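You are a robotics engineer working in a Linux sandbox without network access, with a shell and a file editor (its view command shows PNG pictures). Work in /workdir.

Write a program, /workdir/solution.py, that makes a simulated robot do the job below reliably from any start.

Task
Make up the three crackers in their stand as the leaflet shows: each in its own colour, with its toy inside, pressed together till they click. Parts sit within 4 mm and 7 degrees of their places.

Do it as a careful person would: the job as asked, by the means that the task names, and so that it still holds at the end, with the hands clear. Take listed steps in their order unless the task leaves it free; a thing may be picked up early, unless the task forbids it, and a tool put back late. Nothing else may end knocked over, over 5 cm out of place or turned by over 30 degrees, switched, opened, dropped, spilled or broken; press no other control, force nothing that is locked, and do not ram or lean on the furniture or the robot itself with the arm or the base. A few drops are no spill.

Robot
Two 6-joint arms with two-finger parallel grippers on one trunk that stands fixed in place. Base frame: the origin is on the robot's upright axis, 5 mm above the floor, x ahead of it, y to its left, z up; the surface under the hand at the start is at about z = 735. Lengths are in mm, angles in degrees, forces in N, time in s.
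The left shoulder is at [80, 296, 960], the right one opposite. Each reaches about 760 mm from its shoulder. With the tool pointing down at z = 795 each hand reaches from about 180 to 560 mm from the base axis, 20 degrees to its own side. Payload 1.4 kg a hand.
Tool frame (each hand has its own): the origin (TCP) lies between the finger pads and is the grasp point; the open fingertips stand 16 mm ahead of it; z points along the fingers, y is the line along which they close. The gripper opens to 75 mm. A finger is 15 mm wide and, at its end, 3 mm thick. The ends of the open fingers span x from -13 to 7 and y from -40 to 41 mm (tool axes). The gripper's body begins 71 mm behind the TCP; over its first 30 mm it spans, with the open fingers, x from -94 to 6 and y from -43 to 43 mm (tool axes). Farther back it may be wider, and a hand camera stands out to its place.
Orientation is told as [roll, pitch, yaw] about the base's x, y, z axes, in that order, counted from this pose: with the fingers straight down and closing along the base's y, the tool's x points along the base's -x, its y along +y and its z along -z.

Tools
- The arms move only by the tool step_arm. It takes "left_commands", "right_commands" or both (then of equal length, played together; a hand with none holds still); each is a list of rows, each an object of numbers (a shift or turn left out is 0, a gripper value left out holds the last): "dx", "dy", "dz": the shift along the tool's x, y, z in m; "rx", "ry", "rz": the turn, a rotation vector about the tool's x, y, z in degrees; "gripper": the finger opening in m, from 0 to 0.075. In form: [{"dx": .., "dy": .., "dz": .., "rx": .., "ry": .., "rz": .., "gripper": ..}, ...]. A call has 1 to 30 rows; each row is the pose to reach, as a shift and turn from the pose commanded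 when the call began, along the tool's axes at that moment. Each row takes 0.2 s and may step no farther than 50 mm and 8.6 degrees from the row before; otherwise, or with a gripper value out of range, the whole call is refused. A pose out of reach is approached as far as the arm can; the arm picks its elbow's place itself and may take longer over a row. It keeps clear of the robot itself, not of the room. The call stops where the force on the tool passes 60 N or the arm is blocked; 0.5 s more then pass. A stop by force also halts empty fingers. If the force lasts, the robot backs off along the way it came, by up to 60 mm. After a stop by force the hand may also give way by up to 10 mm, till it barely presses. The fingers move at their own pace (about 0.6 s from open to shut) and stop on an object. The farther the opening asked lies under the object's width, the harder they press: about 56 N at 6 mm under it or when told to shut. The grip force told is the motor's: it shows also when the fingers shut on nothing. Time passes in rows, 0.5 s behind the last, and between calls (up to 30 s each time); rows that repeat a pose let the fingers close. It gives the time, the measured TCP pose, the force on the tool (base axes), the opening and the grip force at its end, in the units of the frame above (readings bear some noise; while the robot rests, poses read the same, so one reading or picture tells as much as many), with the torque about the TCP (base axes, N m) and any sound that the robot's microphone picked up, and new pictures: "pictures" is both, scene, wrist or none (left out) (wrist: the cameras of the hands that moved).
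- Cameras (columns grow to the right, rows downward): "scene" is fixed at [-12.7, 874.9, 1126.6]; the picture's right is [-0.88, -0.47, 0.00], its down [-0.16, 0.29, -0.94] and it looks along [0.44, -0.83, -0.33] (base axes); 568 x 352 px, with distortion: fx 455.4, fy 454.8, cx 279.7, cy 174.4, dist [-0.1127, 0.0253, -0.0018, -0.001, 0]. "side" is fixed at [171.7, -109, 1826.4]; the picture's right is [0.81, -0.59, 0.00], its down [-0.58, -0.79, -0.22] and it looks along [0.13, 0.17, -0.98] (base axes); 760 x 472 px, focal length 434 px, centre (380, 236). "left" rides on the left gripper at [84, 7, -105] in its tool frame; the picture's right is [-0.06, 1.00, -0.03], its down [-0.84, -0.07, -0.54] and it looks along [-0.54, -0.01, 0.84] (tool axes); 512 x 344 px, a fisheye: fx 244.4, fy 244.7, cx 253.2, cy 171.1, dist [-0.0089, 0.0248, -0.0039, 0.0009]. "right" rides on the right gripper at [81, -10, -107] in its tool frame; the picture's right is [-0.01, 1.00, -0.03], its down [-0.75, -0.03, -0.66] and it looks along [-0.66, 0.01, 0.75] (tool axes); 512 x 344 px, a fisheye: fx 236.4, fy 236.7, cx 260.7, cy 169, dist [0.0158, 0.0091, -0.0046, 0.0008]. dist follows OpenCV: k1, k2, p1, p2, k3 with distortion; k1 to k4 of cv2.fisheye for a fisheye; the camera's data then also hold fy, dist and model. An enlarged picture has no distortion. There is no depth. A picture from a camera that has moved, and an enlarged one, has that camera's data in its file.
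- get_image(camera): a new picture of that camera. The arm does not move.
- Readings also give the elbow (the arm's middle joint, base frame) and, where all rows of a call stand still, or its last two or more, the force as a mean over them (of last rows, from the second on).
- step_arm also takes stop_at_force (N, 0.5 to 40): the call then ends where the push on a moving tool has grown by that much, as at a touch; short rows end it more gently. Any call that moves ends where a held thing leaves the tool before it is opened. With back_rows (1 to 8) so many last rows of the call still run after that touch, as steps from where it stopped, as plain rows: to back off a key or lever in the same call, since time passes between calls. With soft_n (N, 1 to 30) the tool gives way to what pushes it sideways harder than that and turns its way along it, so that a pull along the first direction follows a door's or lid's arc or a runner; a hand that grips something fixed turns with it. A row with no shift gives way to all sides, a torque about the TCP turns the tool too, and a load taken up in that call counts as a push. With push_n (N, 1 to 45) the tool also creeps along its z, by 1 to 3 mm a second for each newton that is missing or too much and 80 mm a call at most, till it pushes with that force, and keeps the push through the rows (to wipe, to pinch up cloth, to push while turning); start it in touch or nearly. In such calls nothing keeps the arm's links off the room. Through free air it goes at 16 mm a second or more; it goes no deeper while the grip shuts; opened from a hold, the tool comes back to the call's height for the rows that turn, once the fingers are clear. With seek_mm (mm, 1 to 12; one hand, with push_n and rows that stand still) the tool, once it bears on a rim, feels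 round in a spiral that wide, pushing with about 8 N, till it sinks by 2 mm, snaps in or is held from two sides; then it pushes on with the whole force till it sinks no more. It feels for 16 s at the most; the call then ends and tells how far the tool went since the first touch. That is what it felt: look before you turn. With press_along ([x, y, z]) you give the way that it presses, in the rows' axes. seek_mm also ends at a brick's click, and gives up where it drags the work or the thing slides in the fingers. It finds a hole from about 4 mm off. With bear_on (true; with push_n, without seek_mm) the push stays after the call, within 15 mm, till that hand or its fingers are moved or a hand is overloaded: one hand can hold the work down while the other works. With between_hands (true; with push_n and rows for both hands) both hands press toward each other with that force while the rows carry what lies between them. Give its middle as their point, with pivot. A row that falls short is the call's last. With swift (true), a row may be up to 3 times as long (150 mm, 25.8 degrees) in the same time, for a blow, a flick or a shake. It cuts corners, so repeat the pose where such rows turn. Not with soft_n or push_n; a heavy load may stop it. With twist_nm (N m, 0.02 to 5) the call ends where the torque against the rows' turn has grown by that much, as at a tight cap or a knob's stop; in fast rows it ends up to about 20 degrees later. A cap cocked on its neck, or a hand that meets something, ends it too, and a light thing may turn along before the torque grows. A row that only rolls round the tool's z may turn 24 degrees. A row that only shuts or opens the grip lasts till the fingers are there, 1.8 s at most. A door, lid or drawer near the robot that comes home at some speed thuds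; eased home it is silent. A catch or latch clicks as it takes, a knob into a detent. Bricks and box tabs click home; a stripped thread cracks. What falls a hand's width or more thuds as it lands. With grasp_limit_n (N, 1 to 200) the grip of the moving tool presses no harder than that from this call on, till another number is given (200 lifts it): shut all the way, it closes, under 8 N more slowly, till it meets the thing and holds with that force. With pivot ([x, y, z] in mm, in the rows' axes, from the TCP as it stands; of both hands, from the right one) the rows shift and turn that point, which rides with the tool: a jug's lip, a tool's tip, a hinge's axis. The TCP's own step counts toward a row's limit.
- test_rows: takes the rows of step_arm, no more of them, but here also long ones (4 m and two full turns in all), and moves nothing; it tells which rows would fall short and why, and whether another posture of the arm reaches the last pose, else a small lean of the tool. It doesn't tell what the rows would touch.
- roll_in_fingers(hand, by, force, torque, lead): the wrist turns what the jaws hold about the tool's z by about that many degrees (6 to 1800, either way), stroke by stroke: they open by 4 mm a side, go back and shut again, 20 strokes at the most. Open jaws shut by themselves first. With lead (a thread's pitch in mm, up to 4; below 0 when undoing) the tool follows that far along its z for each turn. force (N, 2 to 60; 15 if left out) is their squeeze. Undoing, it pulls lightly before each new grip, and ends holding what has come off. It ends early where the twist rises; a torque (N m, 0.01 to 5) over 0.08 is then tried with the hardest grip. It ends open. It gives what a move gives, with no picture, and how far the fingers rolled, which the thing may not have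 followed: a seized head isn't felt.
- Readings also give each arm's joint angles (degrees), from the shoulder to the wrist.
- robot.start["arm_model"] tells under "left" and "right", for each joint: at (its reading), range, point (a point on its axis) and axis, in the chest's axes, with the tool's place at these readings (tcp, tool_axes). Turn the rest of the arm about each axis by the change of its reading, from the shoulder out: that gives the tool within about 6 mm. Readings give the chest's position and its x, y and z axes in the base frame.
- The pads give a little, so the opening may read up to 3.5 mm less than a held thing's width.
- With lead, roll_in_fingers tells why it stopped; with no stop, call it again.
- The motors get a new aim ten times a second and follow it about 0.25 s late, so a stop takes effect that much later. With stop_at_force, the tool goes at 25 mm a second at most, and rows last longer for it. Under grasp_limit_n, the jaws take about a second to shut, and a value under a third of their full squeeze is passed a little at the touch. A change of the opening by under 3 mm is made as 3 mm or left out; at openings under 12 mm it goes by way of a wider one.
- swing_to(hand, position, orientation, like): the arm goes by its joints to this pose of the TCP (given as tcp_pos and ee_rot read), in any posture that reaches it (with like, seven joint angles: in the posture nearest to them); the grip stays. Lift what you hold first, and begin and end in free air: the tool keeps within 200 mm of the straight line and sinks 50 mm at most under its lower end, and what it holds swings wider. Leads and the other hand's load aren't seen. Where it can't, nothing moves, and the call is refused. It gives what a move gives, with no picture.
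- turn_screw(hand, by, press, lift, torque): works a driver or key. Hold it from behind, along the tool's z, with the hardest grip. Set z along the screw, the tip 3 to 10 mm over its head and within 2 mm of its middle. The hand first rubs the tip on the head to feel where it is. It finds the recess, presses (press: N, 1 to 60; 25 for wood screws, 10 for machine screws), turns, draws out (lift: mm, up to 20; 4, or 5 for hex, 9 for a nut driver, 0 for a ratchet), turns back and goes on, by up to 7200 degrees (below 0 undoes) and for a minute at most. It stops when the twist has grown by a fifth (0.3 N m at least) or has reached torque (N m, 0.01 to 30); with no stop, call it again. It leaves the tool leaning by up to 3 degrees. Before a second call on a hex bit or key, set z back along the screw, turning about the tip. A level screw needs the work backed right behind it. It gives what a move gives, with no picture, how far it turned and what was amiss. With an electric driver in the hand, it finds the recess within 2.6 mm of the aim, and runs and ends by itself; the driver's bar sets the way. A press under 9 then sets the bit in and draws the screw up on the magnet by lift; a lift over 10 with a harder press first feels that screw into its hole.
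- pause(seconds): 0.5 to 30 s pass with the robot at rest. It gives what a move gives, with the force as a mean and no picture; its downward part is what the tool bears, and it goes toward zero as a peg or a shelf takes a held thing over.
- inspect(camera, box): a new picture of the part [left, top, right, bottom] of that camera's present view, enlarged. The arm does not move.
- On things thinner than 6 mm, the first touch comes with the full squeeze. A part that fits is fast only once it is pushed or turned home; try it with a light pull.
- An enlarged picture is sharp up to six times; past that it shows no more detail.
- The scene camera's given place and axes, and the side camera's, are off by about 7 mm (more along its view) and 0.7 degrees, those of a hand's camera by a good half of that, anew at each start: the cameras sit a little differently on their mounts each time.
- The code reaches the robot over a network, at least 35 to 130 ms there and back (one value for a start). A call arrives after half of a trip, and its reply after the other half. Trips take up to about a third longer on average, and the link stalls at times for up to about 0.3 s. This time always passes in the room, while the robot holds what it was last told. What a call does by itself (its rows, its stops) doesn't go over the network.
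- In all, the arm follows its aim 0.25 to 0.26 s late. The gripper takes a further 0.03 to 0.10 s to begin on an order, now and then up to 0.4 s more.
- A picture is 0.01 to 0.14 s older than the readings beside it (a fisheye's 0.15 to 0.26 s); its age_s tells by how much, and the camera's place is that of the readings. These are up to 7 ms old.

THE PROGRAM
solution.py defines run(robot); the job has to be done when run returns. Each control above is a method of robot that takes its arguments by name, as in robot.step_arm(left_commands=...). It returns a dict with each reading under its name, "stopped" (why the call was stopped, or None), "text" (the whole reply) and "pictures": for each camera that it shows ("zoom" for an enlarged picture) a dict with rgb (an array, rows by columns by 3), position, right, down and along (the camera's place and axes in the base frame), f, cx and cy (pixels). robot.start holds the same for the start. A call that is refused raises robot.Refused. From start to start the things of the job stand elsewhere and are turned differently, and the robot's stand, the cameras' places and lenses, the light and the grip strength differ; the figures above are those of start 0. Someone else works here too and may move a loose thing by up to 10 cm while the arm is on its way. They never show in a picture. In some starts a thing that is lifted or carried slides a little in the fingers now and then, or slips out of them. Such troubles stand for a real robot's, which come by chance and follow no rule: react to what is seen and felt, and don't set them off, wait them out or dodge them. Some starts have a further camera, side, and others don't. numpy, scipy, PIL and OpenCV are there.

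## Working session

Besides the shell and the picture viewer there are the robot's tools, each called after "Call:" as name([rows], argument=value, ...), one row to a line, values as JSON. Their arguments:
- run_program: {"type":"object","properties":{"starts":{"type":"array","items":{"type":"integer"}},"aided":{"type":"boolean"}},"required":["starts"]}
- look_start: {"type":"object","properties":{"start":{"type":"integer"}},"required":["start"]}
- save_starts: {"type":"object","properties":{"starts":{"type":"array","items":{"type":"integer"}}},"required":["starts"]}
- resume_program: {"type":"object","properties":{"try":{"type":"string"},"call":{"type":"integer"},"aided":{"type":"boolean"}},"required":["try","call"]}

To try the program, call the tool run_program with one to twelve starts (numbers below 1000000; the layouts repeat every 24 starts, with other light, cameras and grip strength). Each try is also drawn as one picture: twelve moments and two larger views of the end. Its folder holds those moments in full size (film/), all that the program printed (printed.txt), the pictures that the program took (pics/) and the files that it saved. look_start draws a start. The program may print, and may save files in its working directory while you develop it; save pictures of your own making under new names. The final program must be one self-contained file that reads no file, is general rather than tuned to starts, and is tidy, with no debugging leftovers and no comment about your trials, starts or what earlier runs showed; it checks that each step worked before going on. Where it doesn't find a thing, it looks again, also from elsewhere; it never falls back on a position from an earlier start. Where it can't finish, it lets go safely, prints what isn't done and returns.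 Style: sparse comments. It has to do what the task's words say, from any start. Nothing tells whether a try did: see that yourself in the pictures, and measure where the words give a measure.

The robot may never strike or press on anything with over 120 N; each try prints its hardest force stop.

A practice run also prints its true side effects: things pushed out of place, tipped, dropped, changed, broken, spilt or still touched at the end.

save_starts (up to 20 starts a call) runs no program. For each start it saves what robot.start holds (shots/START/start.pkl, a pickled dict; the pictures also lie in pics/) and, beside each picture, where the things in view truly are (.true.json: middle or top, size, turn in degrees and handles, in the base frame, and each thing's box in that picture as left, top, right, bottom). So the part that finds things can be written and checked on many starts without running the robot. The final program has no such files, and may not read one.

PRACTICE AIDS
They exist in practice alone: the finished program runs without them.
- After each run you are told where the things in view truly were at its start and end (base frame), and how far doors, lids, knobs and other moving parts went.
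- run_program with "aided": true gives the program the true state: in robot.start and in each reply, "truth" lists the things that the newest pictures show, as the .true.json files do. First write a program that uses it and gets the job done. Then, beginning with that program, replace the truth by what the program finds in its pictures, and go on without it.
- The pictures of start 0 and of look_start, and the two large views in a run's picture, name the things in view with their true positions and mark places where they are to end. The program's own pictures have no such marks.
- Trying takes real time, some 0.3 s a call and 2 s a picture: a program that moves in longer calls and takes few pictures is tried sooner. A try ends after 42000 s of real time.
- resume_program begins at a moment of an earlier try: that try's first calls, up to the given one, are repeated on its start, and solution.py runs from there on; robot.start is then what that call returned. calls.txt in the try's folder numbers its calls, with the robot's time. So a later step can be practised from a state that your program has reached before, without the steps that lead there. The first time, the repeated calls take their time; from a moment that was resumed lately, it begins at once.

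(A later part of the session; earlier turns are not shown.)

View /workdir/runs/027_start211/film.png

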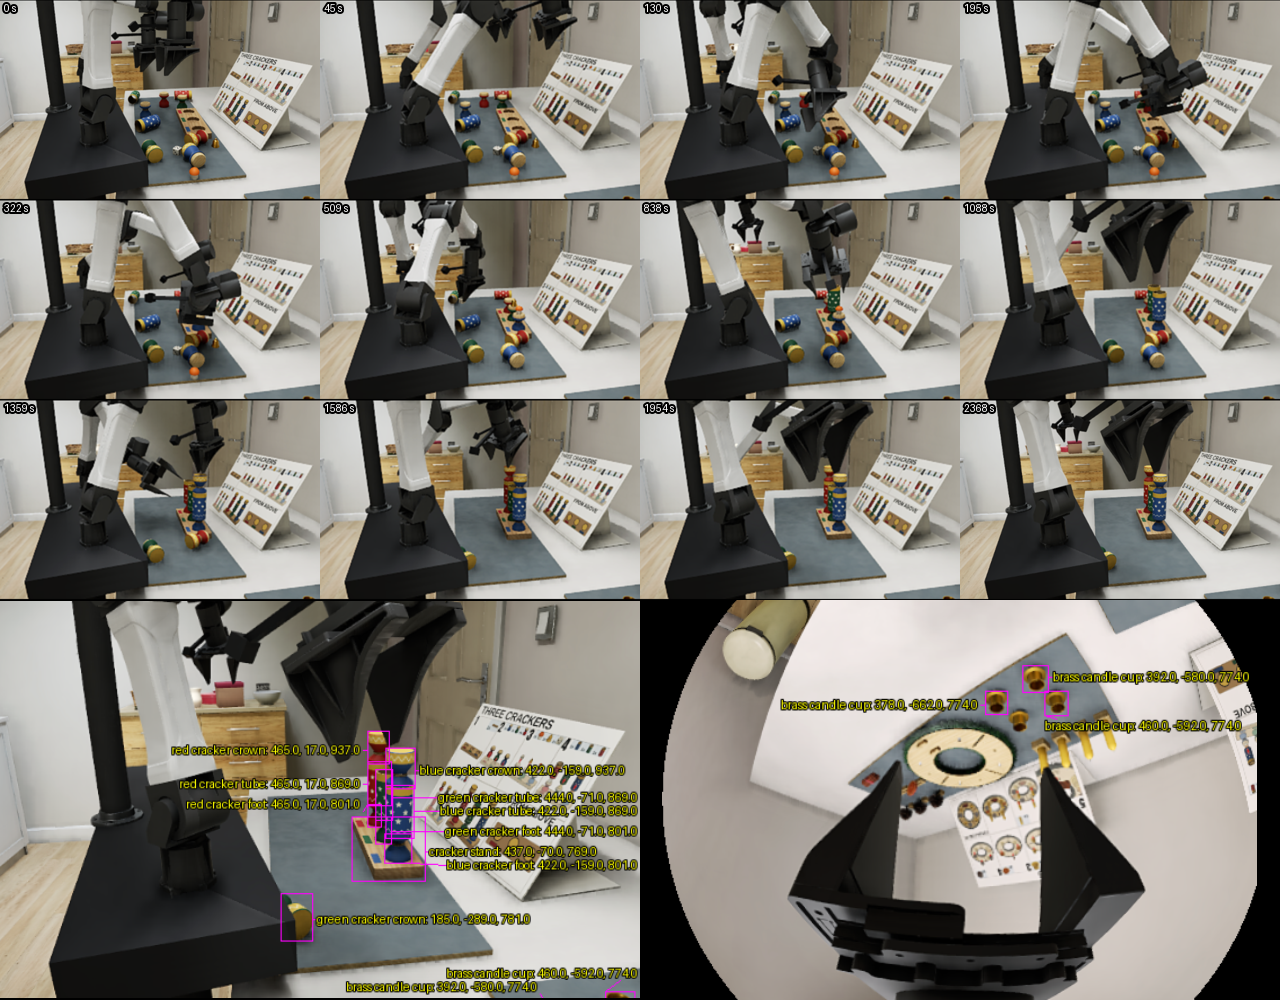

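```bash
cd /workdir && wc -l src/*.py && cat src/p8*.py
```

```text
   416 src/p1_geom.py
   168 src/p2_fit.py
   229 src/p3_arm.py
   129 src/p4_calib.py
   183 src/p5_room.py
   203 src/p6_find.py
   168 src/p7_plan.py
   554 src/p8_job.py
  2050 total


# ---------------------------------------------------------------- the job

# postures of the left arm; the right one mirrors them
SURVEY = np.array([[26, 23, 81, 82, 33, -77], [-23, 0, 83, 84, -17, -64], [-42, 3, 123, 77, -31, 28],
                   [-17, 31, 76, 83, -27, 64], [-10, 35, 36, 84, 8, -25], [-16, -11, 86, 83, -4, 32],
                   [3, -18, 129, 47, 30, 67], [2, 36, 42, 84, -8, 20], [41, 21, 68, 77, 26, 73]], float)
PARK = np.array([55, -15, 100, 70, 0, 0.])
SQUEEZE = {"foot": 22, "toy": 14, "tube": 15, "crown": 22}
IN_HAND = (8, 1, 8, 1, 12, 1)
AT_REST = (12, 12, 1.5, 4, 4, 20)
SPANS = (10, 5, 2.5, 1.5)
HARDEST_PUSH = 48


def mirrored(arm, q):
    return q * np.where([1, 0, 0, 0, 1, 1], -SIDE[arm.hand], 1)


def twist_between(a, b):
    """The least turn that sets thing a like thing b."""
    return b.R @ a.R.T if isinstance(a.shape, Block) else align(a.axis, b.axis)


def underside(thing):
    return thing.p - thing.axis * thing.height / 2


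def top_of(thing):
    return thing.p + thing.axis * thing.height / 2


def offset(thing, goal):
    """How far the thing's underside is beside and above its place, and its tilt."""
    shift = underside(thing) - underside(goal)
    return norm(shift[:2]), shift[2], angle(thing.axis, goal.axis)


def seated(thing, goal, tolerance=3):
    beside, above, tilt = offset(thing, goal)
    return beside < tolerance and abs(above) < tolerance and tilt < 2 * tolerance


def engaged(thing, goal):
    """Whether a push fit is far enough in to stand by itself."""
    beside, above, tilt = offset(thing, goal)
    return thing.kind in PUSH_FITS and beside < 5.5 and -5.5 < above < DEPTH[thing.kind] * thing.size - 2 and tilt < 11


def locate(thing, photo, others, loose=AT_REST, enough=.8):
    """Fit a thing close to where it is expected and, failing that, farther afield."""
    near = fit(thing, [photo], others, SPANS, loose)
    far = fit(thing, [photo], others, (20,) + SPANS, (12, 12, 8) + loose[3:]) if near.support < enough else near
    return far if far.support > near.support + .1 else near


class Job:
    def __init__(self, robot):
        self.robot, self.sounds, self.done, self.clicked, self.click_force = robot, set(), set(), set(), 12
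        self.arms = [Arm(robot, hand, self.sounds) for hand in SIDE]
        self.room, self.watcher, self.doubts = Room(self.arms), None, dict.fromkeys(PARTS, 0)
        self.setbacks = Trouble, robot.Refused, ValueError, LookupError

    # ---- moving about

    def travel(self, arm, joints, opening=None):
        arm.follow(self.room.route(arm, joints, opening or arm.gap), opening=opening, pace=.4 if arm.held else 1)

    def park(self, *arms):
        for arm in sorted(arms, key=lambda arm: self.room.gap(arm, arm.joints, arm.gap)):
            if abs(arm.joints - mirrored(arm, PARK)).max() > 10:
                self.travel(arm, mirrored(arm, PARK), None if arm.held else 75)

    def partner(self, arm):
        return self.arms[arm is self.arms[0]]

    def back_off(self, arm):
        """Draw the open hand away along the clearest of a few lines."""
        (R, p), shares = arm.pose, np.linspace(.15, 1, 6)[:, None]
        ways = unit(np.array([-R[:, 2], Z - 2 * R[:, 2], Z - R[:, 2], Z, Z - R[:, 0], Z + R[:, 0]])) * BACK_OFF
        joints = arm.solve(R, p + shares * ways[:, None])
        gaps = np.where(arm.leeway(joints) > 0, self.room.gap(arm, np.nan_to_num(joints), arm.gap), -99)
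        best = (np.minimum(gaps, 3).sum(1) - np.arange(len(ways))).argmax()
        reachable = joints[best][np.logical_and.accumulate(gaps[best] > -99)]
        if len(reachable):
            arm.follow(reachable)

    # ---- looking

    def first_survey(self):
        room, photos = self.room, []
        for arm in self.arms:
            arm.take_up()
        for shift in np.array([[0] * 6, [6, -4, -3, -5, 0, 12], [-5, -6, 0, -8, 0, -12]]):
            for q, arm in itertools.product(SURVEY + shift, self.arms):
                arm.follow(mirrored(arm, q), opening=75)
                photos.append(arm.photo())
            with contextlib.suppress(Trouble):
                points = calibrate(self.arms, photos)
                room.leaflets = find_leaflets(points, room.floor)
                find(room, [STAND], photos)
            if STAND in room.things:
                break
        else:
            raise Trouble("the stand is nowhere to be seen")
        stand = room.things[STAND]
        room.size, room.floor = stand.size, stand.p[2] - stand.height / 2
        room.mat, room.leaflets = find_mat(room, photos), find_leaflets(points, room.floor)
        self.search(photos)

    def survey(self, thorough):
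        """Look over the whole table again, from further places if thorough, and find what is no longer where it was."""
        room, photos = self.room, []
        self.sounds.discard("thud")
        for arm in self.arms:
            postures = list(mirrored(arm, SURVEY))
            for x, y in lattice([280, 560], [80, 330, 580]) if thorough else ():
                place = np.array([x, -SIDE[arm.hand] * y, room.floor + 20])
                with contextlib.suppress(Trouble):
                    postures.append(room.viewpoint(arm, [Thing("toy", "red", 1, np.eye(3), place)], 80))
            for q in postures:
                with contextlib.suppress(Trouble):
                    if room.gap(arm, q, 75) > 25:
                        self.travel(arm, q, 75)
                        photos.append(arm.photo())
            self.park(arm)
        self.follow_stand(photos)
        for known in [thing for key, thing in room.things.items() if key not in self.done | {STAND}]:
            seen = room.add(judge(known, photos, room.others(known)))
            if seen.merit < .15 or norm(seen.p - known.p) > 6 or norm(turn_of(twist_between(known, seen))) > 15:
                del room.things[known.key]
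        for colour in COLOURS:
            self.recheck(colour, photos)
        self.search(photos, 7 if thorough else 4)

    def follow_stand(self, photos):
        """Find the stand again, in case it has slid."""
        room, known = self.room, self.room.things[STAND]
        seen = judge(known, photos, room.others(known))
        if seen.merit < .25:
            seen = ranked([seen] + candidates(room, known, photos, 4))[0]
        if seen.merit < .1:
            raise Trouble("the stand is nowhere to be seen")
        self.move_work((seen.p - known.p) * [1, 1, 0], heading(seen.R[:, 0]) - heading(known.R[:, 0]))

    def move_work(self, shift, yaw=0):
        """Note a new place for the stand and all that is built on it."""
        room, twist, middle = self.room, spin(Z, yaw), self.room.things[STAND].p
        for thing in [room.things[key] for key in self.done | {STAND}]:
            room.add(thing.at(twist @ thing.R, middle + shift + twist @ (thing.p - middle)))

    def recheck(self, colour, photos):
        """Go down a cracker to the first part that shows in its place. Those above it are no longer done."""
        room = self.room
        for key in [key for key in PARTS[::-1] if key[1] == colour and base_key(*key) in self.done | {STAND}]:
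            goal = seat(room, *key)
            if key in self.done or key not in room.things:
                seen = judge(room.add(goal), photos, room.others(goal))
                if seen.merit < .25 or not seated(seen, goal):
                    seen = self.examine(goal, goal.kind == "toy") if key in self.done or seen.merit > .1 else None
                if seen and key in self.done and seated(goal.at(goal.R, seen.p) if str(goal) == "die" else seen, goal, 8):
                    return
                self.done.discard(key)
                del room.things[key]
                if seen:
                    room.add(seen)
            if key in room.things and engaged(room.things[key], goal):
                return

    def search(self, photos, count=4):
        """Find the missing parts, and whatever else lies about."""
        room, missing = self.room, [key for key in PARTS if key not in self.room.things]
        find(room, [key for key in missing if key[0] != "toy"], photos, count)
        for key in sorted(missing, key=lambda key: key[0] == "toy"):
            if key not in room.things or room.things[key].merit < .27:
                self.find_closely(Thing(*key, room.size), photos, count)
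        self.park(*self.arms)
        room.clutter = find_clutter(room, photos)

    def find_closely(self, thing, photos, count):
        """Take a close look at the likeliest places of a thing that is too small or unclear to tell from afar."""
        room, visited = self.room, []
        for guess in sorted(candidates(room, thing, photos, count), key=lambda t: -t.merit * room.nearness(t.p)):
            likely = guess.merit > .08 and not any(overlap(guess, other) for other in room.others(thing))
            if likely and len(visited) < count - 2 and all(norm(guess.p - p) > 25 for p in visited):
                visited.append(guess.p)
                if seen := self.examine(guess, True):
                    room.add(seen)
                    return

    def examine(self, guess, any_pose):
        """The thing's pose from close-ups of two sides, or None if it is not there."""
        room, photos, others = self.room, [], self.room.others(guess)
        for arm in sorted(self.arms, key=lambda a: norm(guess.p - shoulder(a.hand))):
            with contextlib.suppress(Trouble):
                while len(photos) < 2:
                    self.park(self.partner(arm))
                    self.travel(arm, room.viewpoint(arm, [guess], 35 + 15 * len(photos), [p.p for p in photos]), 75)
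                    photos.append(arm.close_up([guess], 1.5 * guess.radius))
        guesses = [guess] + (guesses_at(room, guess, guess.p, photos, guess.kind != "toy") if any_pose and photos else [])
        seen = ranked(judge(trial, photos, others) for trial in guesses)[0]
< truncated lines 249-291 >
...es)

    def sight(self, arm):
        """Where the held part has to go."""
        load, goal = self.measure(arm)
        arm.hold(load)
        if angle(load.axis, goal.axis) > 10 and not self.room.gap(arm, arm.solve(*self.over(arm, goal, 0)), arm.gap) > GRAZING:
            raise Trouble(f"the {load} has turned in the fingers")
        return goal

    def feel(self, arm, photo):
        """Measure where the held part sits in the fingers."""
        load, (R, p), things = arm.load, arm.pose, self.room.things.values()
        if arm.gap < 5:
            raise Trouble(f"the {load} is no longer in the fingers")
        best = fit(load, [photo], things, (12, 6, 3, 1.5), IN_HAND, R)
        for slide, tilt in lattice([0, 14], [0, -20, 20, -45, 45])[1:]:
            if best.support < .55:
                twist = spin(R[:, 1], tilt)
                trial = load.at(twist @ load.R, p + twist @ (load.p - p) - Z * slide * load.radius / 22)
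                best = max(best, fit(trial, [photo], things, (12, 6, 3, 1.5), IN_HAND, R), key=lambda t: t.support + .05 * (t is best))
        if best.support < .3:
            raise Trouble(f"the {load} does not show in the fingers")
        arm.hold(best)
        return best

    # ---- handling

    def grasp(self, plan):
        """Close the fingers on the thing. False if a last look shows that the plan no longer fits it."""
        room, arm, thing = self.room, plan.arm, plan.thing
        room.mishaps[thing.key] += 1
        self.travel(arm, arm.solve(plan.R, plan.p - BACK_OFF * plan.R[:, 2]), plan.opening)
        seen = locate(thing, arm.close_up([thing]), room.others(thing))
        if seen.support < .5:
            del room.things[thing.key]
            raise Trouble(f"the {thing} is not where it was")
        twist = twist_between(thing, room.add(seen))
        if norm((seen.p - thing.p)[:2]) > 4 + 3 * room.mishaps[thing.key] or norm(turn_of(twist)) > 12:
            seen.p[2] = thing.p[2] - thing.stature + seen.stature
            return False
        R, p = twist @ plan.R, seen.p + twist @ (plan.p - thing.p)
        if arm.leeway(arm.solve(R, p)) < 2 or thing.kind == "toy" and str(thing) != "die":
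            R = plan.R
        arm.settle(R, p - 40 * R[:, 2], 1.5)
        arm.settle(R, p, 1, tries=4)
        arm.fingers(0, grasp_limit_n=SQUEEZE[thing.kind])
        if not 1.1 * thing.radius < arm.gap < 2 * thing.radius + 4:
            arm.fingers(plan.opening)
            raise Trouble(f"the fingers missed the {thing}")
        arm.hold(room.things.pop(thing.key))
        arm.held.p[1] = 0
        room.mishaps[thing.key] -= 1
        self.clicked.discard(thing.key)
        self.sounds.discard("click")
        return True

    def lift(self, arm, height=40):
        R, p = arm.pose
        arm.line(R, p + Z * height)
        self.feel(arm, arm.close_up([arm.load]))

    def grip_options(self, arm, goal, rise=40):
        return Options(self.room, arm, goal, arm.held.R.T[None], -(arm.held.p @ arm.held.R)[None], rise=rise, least=GRAZING)

    def over(self, arm, goal, height):
        """The tool pose that has the held part at this height over its goal."""
        R = twist_between(arm.load, goal) @ arm.pose[0]
        return R, goal.p + Z * height - R @ arm.held.p

    def lower(self, arm, goal, height, tolerance, tries=6):
        R, p = self.over(arm, goal, height)
        arm.settle(R, p, tolerance, arm.held.p - R[2] * goal.stature, tries)

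    def ease_down(self, arm, goal, height):
        arm.ease(*self.over(arm, goal, height))

    def release(self, arm, thing, opening):
        arm.fingers(opening)
        arm.held = None
        self.room.add(thing)
        self.back_off(arm)

    def set_down(self, arm, rest=None):
        """Put the held thing on the mat: on this rest if the grip allows, else on any."""
        options = self.grip_options(arm, rest) if rest else None
        if not options or options.cost[0] > 40:
            poses = rests(self.room, arm.load, False) + rests(self.room, arm.load, True)
            options = min((self.grip_options(arm, pose) for pose in poses), default=None,
                          key=lambda o: o.cost[0] + angle(o.thing.axis, Z) / 10)
        if not options or np.isinf(options.cost[0]):
            raise Trouble(f"there is no place to set the {arm.held} down")
        rest = options.thing
        self.travel(arm, arm.solve(options.R[0], options.p[0] + 40 * Z))
        self.feel(arm, arm.close_up([arm.load]))
        for height in 30, 5:
            self.lower(arm, rest, height, 1.5, 3)
        self.ease_down(arm, rest, -1.5)
        self.release(arm, arm.load, options.opening[0])

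    def post_watcher(self, arm, thing, eyes=()):
        """Bring the other hand's camera to see the thing's joint from the side, out of the working arm's way."""
        watcher, goal, (R, p) = self.partner(arm), seat(self.room, *thing.key), arm.pose
        rise = thing.p[2] - goal.p[2] if arm.held else 30
        p = p - Z * rise
        joints = arm.solve(R, p + [Z * rise, 0 * Z, -BACK_OFF * R[:, 2]])
        joints = np.where(np.isnan(joints), arm.joints, joints)
        body = np.vstack(np.concatenate([placed(OTHER_HAND, *arm.forward(joints)), arm_balls(arm, joints)], 1))
        hand = np.vstack([placed(hand_balls(arm, arm.gap), R, p), arm_balls(arm, joints[1])])
        joint = goal.at(goal.R, goal.p if goal.kind == "foot" else underside(goal))
        joint.key, joint.size = base_key(*goal.key), goal.size * (2 if goal.kind == "toy" else 1)
        self.watcher, eyes = watcher, [arm.camera(joints[1])[1], *eyes]
        for _ in range(2):
            with contextlib.suppress(Trouble):
                return self.travel(watcher, self.room.viewpoint(watcher, [joint], 25, eyes, hand, body), 75)
        self.watcher = None
        self.park(watcher)

    def place(self, arm):
        """Carry the held part to its seat and put it in."""
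        room, kind, key = self.room, arm.held.kind, arm.held.key
        options = self.grip_options(arm, seat(room, *key), HOVER[kind])
        if options.cost[0] > 40:
            room.detours[key] += 1
            return self.set_down(arm)
        self.travel(arm, arm.solve(options.R[0], options.p[0] + Z * HOVER[kind]))
        self.post_watcher(arm, arm.load)
        goal = self.sight(arm)
        if kind == "tube":
            self.check_toy(arm)
            self.lower(arm, goal, HOVER[kind] - 12, 1.2)
            goal = self.sight(arm)
        self.lower(arm, goal, HOVER[kind] - 15, 1.2)
        goal = self.insert(arm, goal)
        self.release(arm, goal, options.opening[0])
        self.check(arm, goal, kind not in PUSH_FITS)

    def check_toy(self, arm):
        """See that the toy still stands in its place before its tube hides it."""
        toy = self.room.things["toy", arm.held.colour]
        measured = self.compare(toy, self.joint_photos(arm, toy), [arm.load])
        if not (measured and seated(*measured, 3.5) or self.doubts[toy.key]):
            self.doubts[toy.key] += 1
            if measured:
                self.done.discard(toy.key)
            raise Trouble(f"the {toy} does not show in its place")

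    def insert(self, arm, goal):
        """Line the held part up and ease it down, anew whenever it lands on the rim."""
        depth, rest = DEPTH[goal.kind] * goal.size, 3 if goal.kind in PUSH_FITS else -.6
        for attempt in range(4 if goal.kind == "foot" else 7):
            self.lower(arm, goal, depth + 7, 1.2)
            goal = self.sight(arm)
            for tolerance in .6, .7, .9, 1.1:
                self.lower(arm, goal, depth + 2, .35, 8)
                goal = self.sight(arm)
                if offset(arm.load, goal)[0] < tolerance:
                    break
            for nudge in range(3):
                self.ease_down(arm, goal, rest - nudge)
                goal = self.sight(arm)
                beside, above, _ = offset(arm.load, goal)
                if engaged(arm.load, goal):
                    return goal
                if (above > depth - 4) if depth else (beside > 1.6 + .15 * attempt):
                    break
                if above < rest + 1.8 or nudge == 2:
                    return goal
        self.room.mishaps[goal.key] += 2
        raise Trouble(f"the {goal} does not go in")

    def tamp(self, thing):
        """Press a part home with the fingertips on its top."""
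        room, goal, leans = self.room, seat(self.room, *thing.key), np.arange(-45, 46, 5)
        grip_R, tips = spin(Y, leans) @ DOWN, [1.5, 0, 16] - np.clip(leans / 3, -3, 3)[:, None] * X
        choices = [Options(room, arm, thing, grip_R, Z * thing.height / 2 - apply(grip_R, tips), rise=30, push=36) for arm in self.arms]
        plan = Plan(choices, choices, room.rng.random(len(leans)) * room.mishaps[thing.key])
        if np.isinf(plan.cost):
            raise Trouble(f"neither hand can press the {thing}")
        arm = plan.arm
        self.travel(arm, arm.solve(plan.R, plan.p + 30 * Z), 2 * thing.radius - 6 if thing.kind == "tube" else 18)
        self.post_watcher(arm, thing)
        force = self.press_home(arm, self.touch(arm, thing, plan.R, (top_of(thing) - plan.p) @ plan.R))
        self.back_off(arm)
        self.doubts[thing.key] += force >= HARDEST_PUSH
        self.check(arm, goal, force > self.click_force if thing.key in self.clicked else self.doubts[thing.key] > 2)

    def touch(self, arm, thing, R, tip):
        """Set the point between the fingertips on the middle of the thing's top. Gives the thing as last seen."""
        for attempt in range(9):
            thing = locate(thing, arm.close_up([thing]), self.room.others(thing))
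            if thing.support < .45:
                raise Trouble(f"the {thing} is not where it was")
            p, miss = top_of(thing) - R @ tip, abs((top_of(thing) - arm.pose[1]) @ arm.pose[0] - tip)
            if (miss < (2.5, .6 + .1 * attempt if thing.kind == "tube" else 3, 3)).all():
                return thing
            arm.settle(R, p + Z * (3.5 if attempt else 12), .5 if attempt else 1.5, tip)
            if attempt:
                arm.ease(R, p - 1.5 * Z)
        raise Trouble(f"the fingertips keep missing the {thing}")

    def press_home(self, arm, thing):
        """Push down in steps to a little over the force that clicks, unless the hand wanders off. Gives the force reached."""
        (R, p), force, steady = arm.pose, 0, 0
        while force < HARDEST_PUSH and (thing.key not in self.clicked or force < self.click_force + 4):
            last, force = force, force + (6 if force < 12 else 3)
            if steady == last and norm(arm.forward(arm.aim)[1] - arm.forward(arm.q)[1]) < 160:
                steady = force
                arm.press(R, p, top_of(thing), force)
            else:
                arm.surge(force / steady)
            self.note_sounds(thing, force)
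            moved = arm.pose[1] - p
            if abs(moved @ R[:, 1]) > (2.8 if thing.kind == "tube" else 5) or norm(moved[:2]) > 6 or -moved[2] > 8 + force / 3:
                break
        for share in .7, .4, .15, 0:
            arm.press(R, p, top_of(thing), steady * share)
        arm.ease(R, p + 8 * Z)
        return force

    def note_sounds(self, thing, force=0):
        """A click is this part going home. A pop may be any joint opening, which pressing the crowns shuts again."""
        if "click" in self.sounds:
            self.clicked.add(thing.key)
            self.click_force = min(max(self.click_force, force), HARDEST_PUSH - 4)
        if "pop" in self.sounds:
            self.done -= {("crown", colour) for colour in COLOURS}
        self.sounds -= {"click", "pop"}

    def check(self, arm, thing, finished):
        """Count a part as done if nothing is left to do to it and it shows in its place."""
        seen, goal = self.measure(arm, thing)
        self.room.add(seen.at(seen.R, seen.p - goal.p + seat(self.room, *thing.key).p))
        if finished and seated(seen, goal):
            self.done.add(thing.key)
        else:
            self.room.mishaps[thing.key] += 1
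        self.note_sounds(thing)

    # ---- the order of work

    def step(self):
        """Work on the easiest part of the leaflet's first unfinished step."""
        room, kind = self.room, next(key[0] for key in PARTS if key not in self.done)
        loose = [thing for key, thing in room.things.items() if key not in self.done | {STAND}]
        due = [thing for thing in loose if thing.kind == kind]
        if not due:
            raise Trouble(f"a {kind} is nowhere to be seen")
        for thing in due:
            if engaged(thing, seat(room, *thing.key)):
                return self.tamp(thing)
        plan = next_plan(room, due, [thing for thing in loose if thing.p[2] - thing.stature < room.floor + 30])
        if self.grasp(plan):
            self.lift(plan.arm)
            if plan.final:
                self.place(plan.arm)
            else:
                room.detours[plan.thing.key] += 1
                self.set_down(plan.arm, plan.goal)

    def let_go(self):
        """Set down whatever is held and bring both hands clear."""
        for arm in self.arms:
            if arm.held and engaged(arm.load, seat(self.room, *arm.held.key)):
                self.release(arm, arm.load, arm.gap + 12)
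            if arm.held and arm.gap > 5:
                with contextlib.suppress(Trouble):
                    self.lift(arm, 45)
                    self.park(self.partner(arm))
                    self.set_down(arm)
            if arm.held:
                arm.fingers(min(arm.gap + 20, 75))
                arm.held = None
            if self.room.gap(arm, arm.joints, arm.gap) < 15:
                self.back_off(arm)
        self.park(*self.arms)

    def work(self):
        self.first_survey()
        troubles = 0
        for _ in range(60):
            try:
                if troubles:
                    self.let_go()
                    self.survey(thorough=troubles > 1)
                if len(self.done) == len(PARTS):
                    return
                self.step()
                self.park(*self.arms)
                if "thud" in self.sounds:
                    raise Trouble("something was heard to fall")
                troubles = 0
            except self.setbacks as error:
                troubles += 1
                if troubles > 5:
                    raise
                print(f"Looking again: {error}.")


def run(robot):
    job = Job(robot)
    try:
        job.work()
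    except job.setbacks as error:
        print(f"Giving up: {error}.")
    with contextlib.suppress(*job.setbacks):
        job.let_go()
    left = [f"the {Thing(*key)} is not in place" for key in PARTS if key not in job.done]
    left += [f"the {Thing(*key)} was not heard to click" for key in job.done - job.clicked if key[0] in PUSH_FITS]
    print(f"Not done: {'; '.join(left)}." if left else "All three crackers are made up.")
```

```bash
cd /workdir && sed -n 195,250p src/p8_job.py
```

```text
        for arm in sorted(self.arms, key=lambda a: norm(guess.p - shoulder(a.hand))):
            with contextlib.suppress(Trouble):
                while len(photos) < 2:
                    self.park(self.partner(arm))
                    self.travel(arm, room.viewpoint(arm, [guess], 35 + 15 * len(photos), [p.p for p in photos]), 75)
                    photos.append(arm.close_up([guess], 1.5 * guess.radius))
        guesses = [guess] + (guesses_at(room, guess, guess.p, photos, guess.kind != "toy") if any_pose and photos else [])
        seen = ranked(judge(trial, photos, others) for trial in guesses)[0]
        least = {"die": .62, "bell": .72, "toadstool": .68}.get(str(guess), .6 if any_pose else .45) + .2 * (1 - room.nearness(seen.p))
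        return seen if seen.support > least else None

    def compare(self, thing, photos, in_front=()):
        """Measure a part against the one that it goes on; each photo tells the two ways across its line of sight.
        Gives the part with its tilt corrected and its place relative to it, or None if no photo shows both."""
        room, goal = self.room, seat(self.room, *thing.key)
        base, others = room.things[base_key(*thing.key)], [*room.others(thing), *in_front]
        weights, values = [np.diag([.01, .01, .03])], [[underside(goal) - underside(thing), thing.axis, 0 * Z]]
        for photo in photos:
            top = locate(thing, photo, others, (4, 4, 3.5, 2, 2, 2), .55)
            under = locate(base, photo, [t for t in others if t is not base] + [top], (4, 4, 3.5, .3, .3, .7), .55)
            if min(top.support, under.support) > .42:
                ray = unit(goal.p - photo.p)
                weights.append((np.eye(3) - .98 * np.outer(ray, ray)) * top.support * under.support)
                place = under.world(base.local(underside(goal)))
                values.append([place - underside(top), top.axis, place - underside(goal)])
        if len(weights) == 1:
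            return None
        way, axis, shift = np.linalg.solve(sum(weights), (weights @ inverse(np.array(values))).sum(0)).T
        self.move_work(shift * [.6, .6, 0])
        goal.p = goal.p - underside(goal) + underside(thing) + way
        return thing.at(align(thing.axis, axis) @ thing.R, underside(thing) + unit(axis) * thing.height / 2), goal

    def joint_photos(self, arm, thing):
        goal = seat(self.room, *thing.key)
        under = goal.at(goal.R, goal.p - 12 * Z) if thing.kind == "foot" else self.room.things[base_key(*thing.key)]
        photos = [hand.close_up([thing, under], 25 if thing.kind == "foot" else 10) for hand in (arm, self.watcher) if hand]
        if self.watcher:
            photos[1].balls = placed(hand_balls(arm, arm.gap), *arm.pose)
        return photos

    def measure(self, arm, thing=None):
        """The given or else the held part, and its place, as this arm reckons. The watcher moves if it sees too little."""
        eyes = []
        while True:
            photos = self.joint_photos(arm, thing or arm.load)
            if measured := self.compare(thing or self.feel(arm, photos[0]), photos):
                return measured
            eyes.append(photos[-1].p)
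            if len(eyes) == 3:
                raise Trouble(f"the {thing or arm.held} does not show over its place")
            self.post_watcher(arm, thing or arm.load, eyes)

    def sight(self, arm):
        """Where the held part has to go."""
        load, goal = self.measure(arm)
        arm.hold(load)
```

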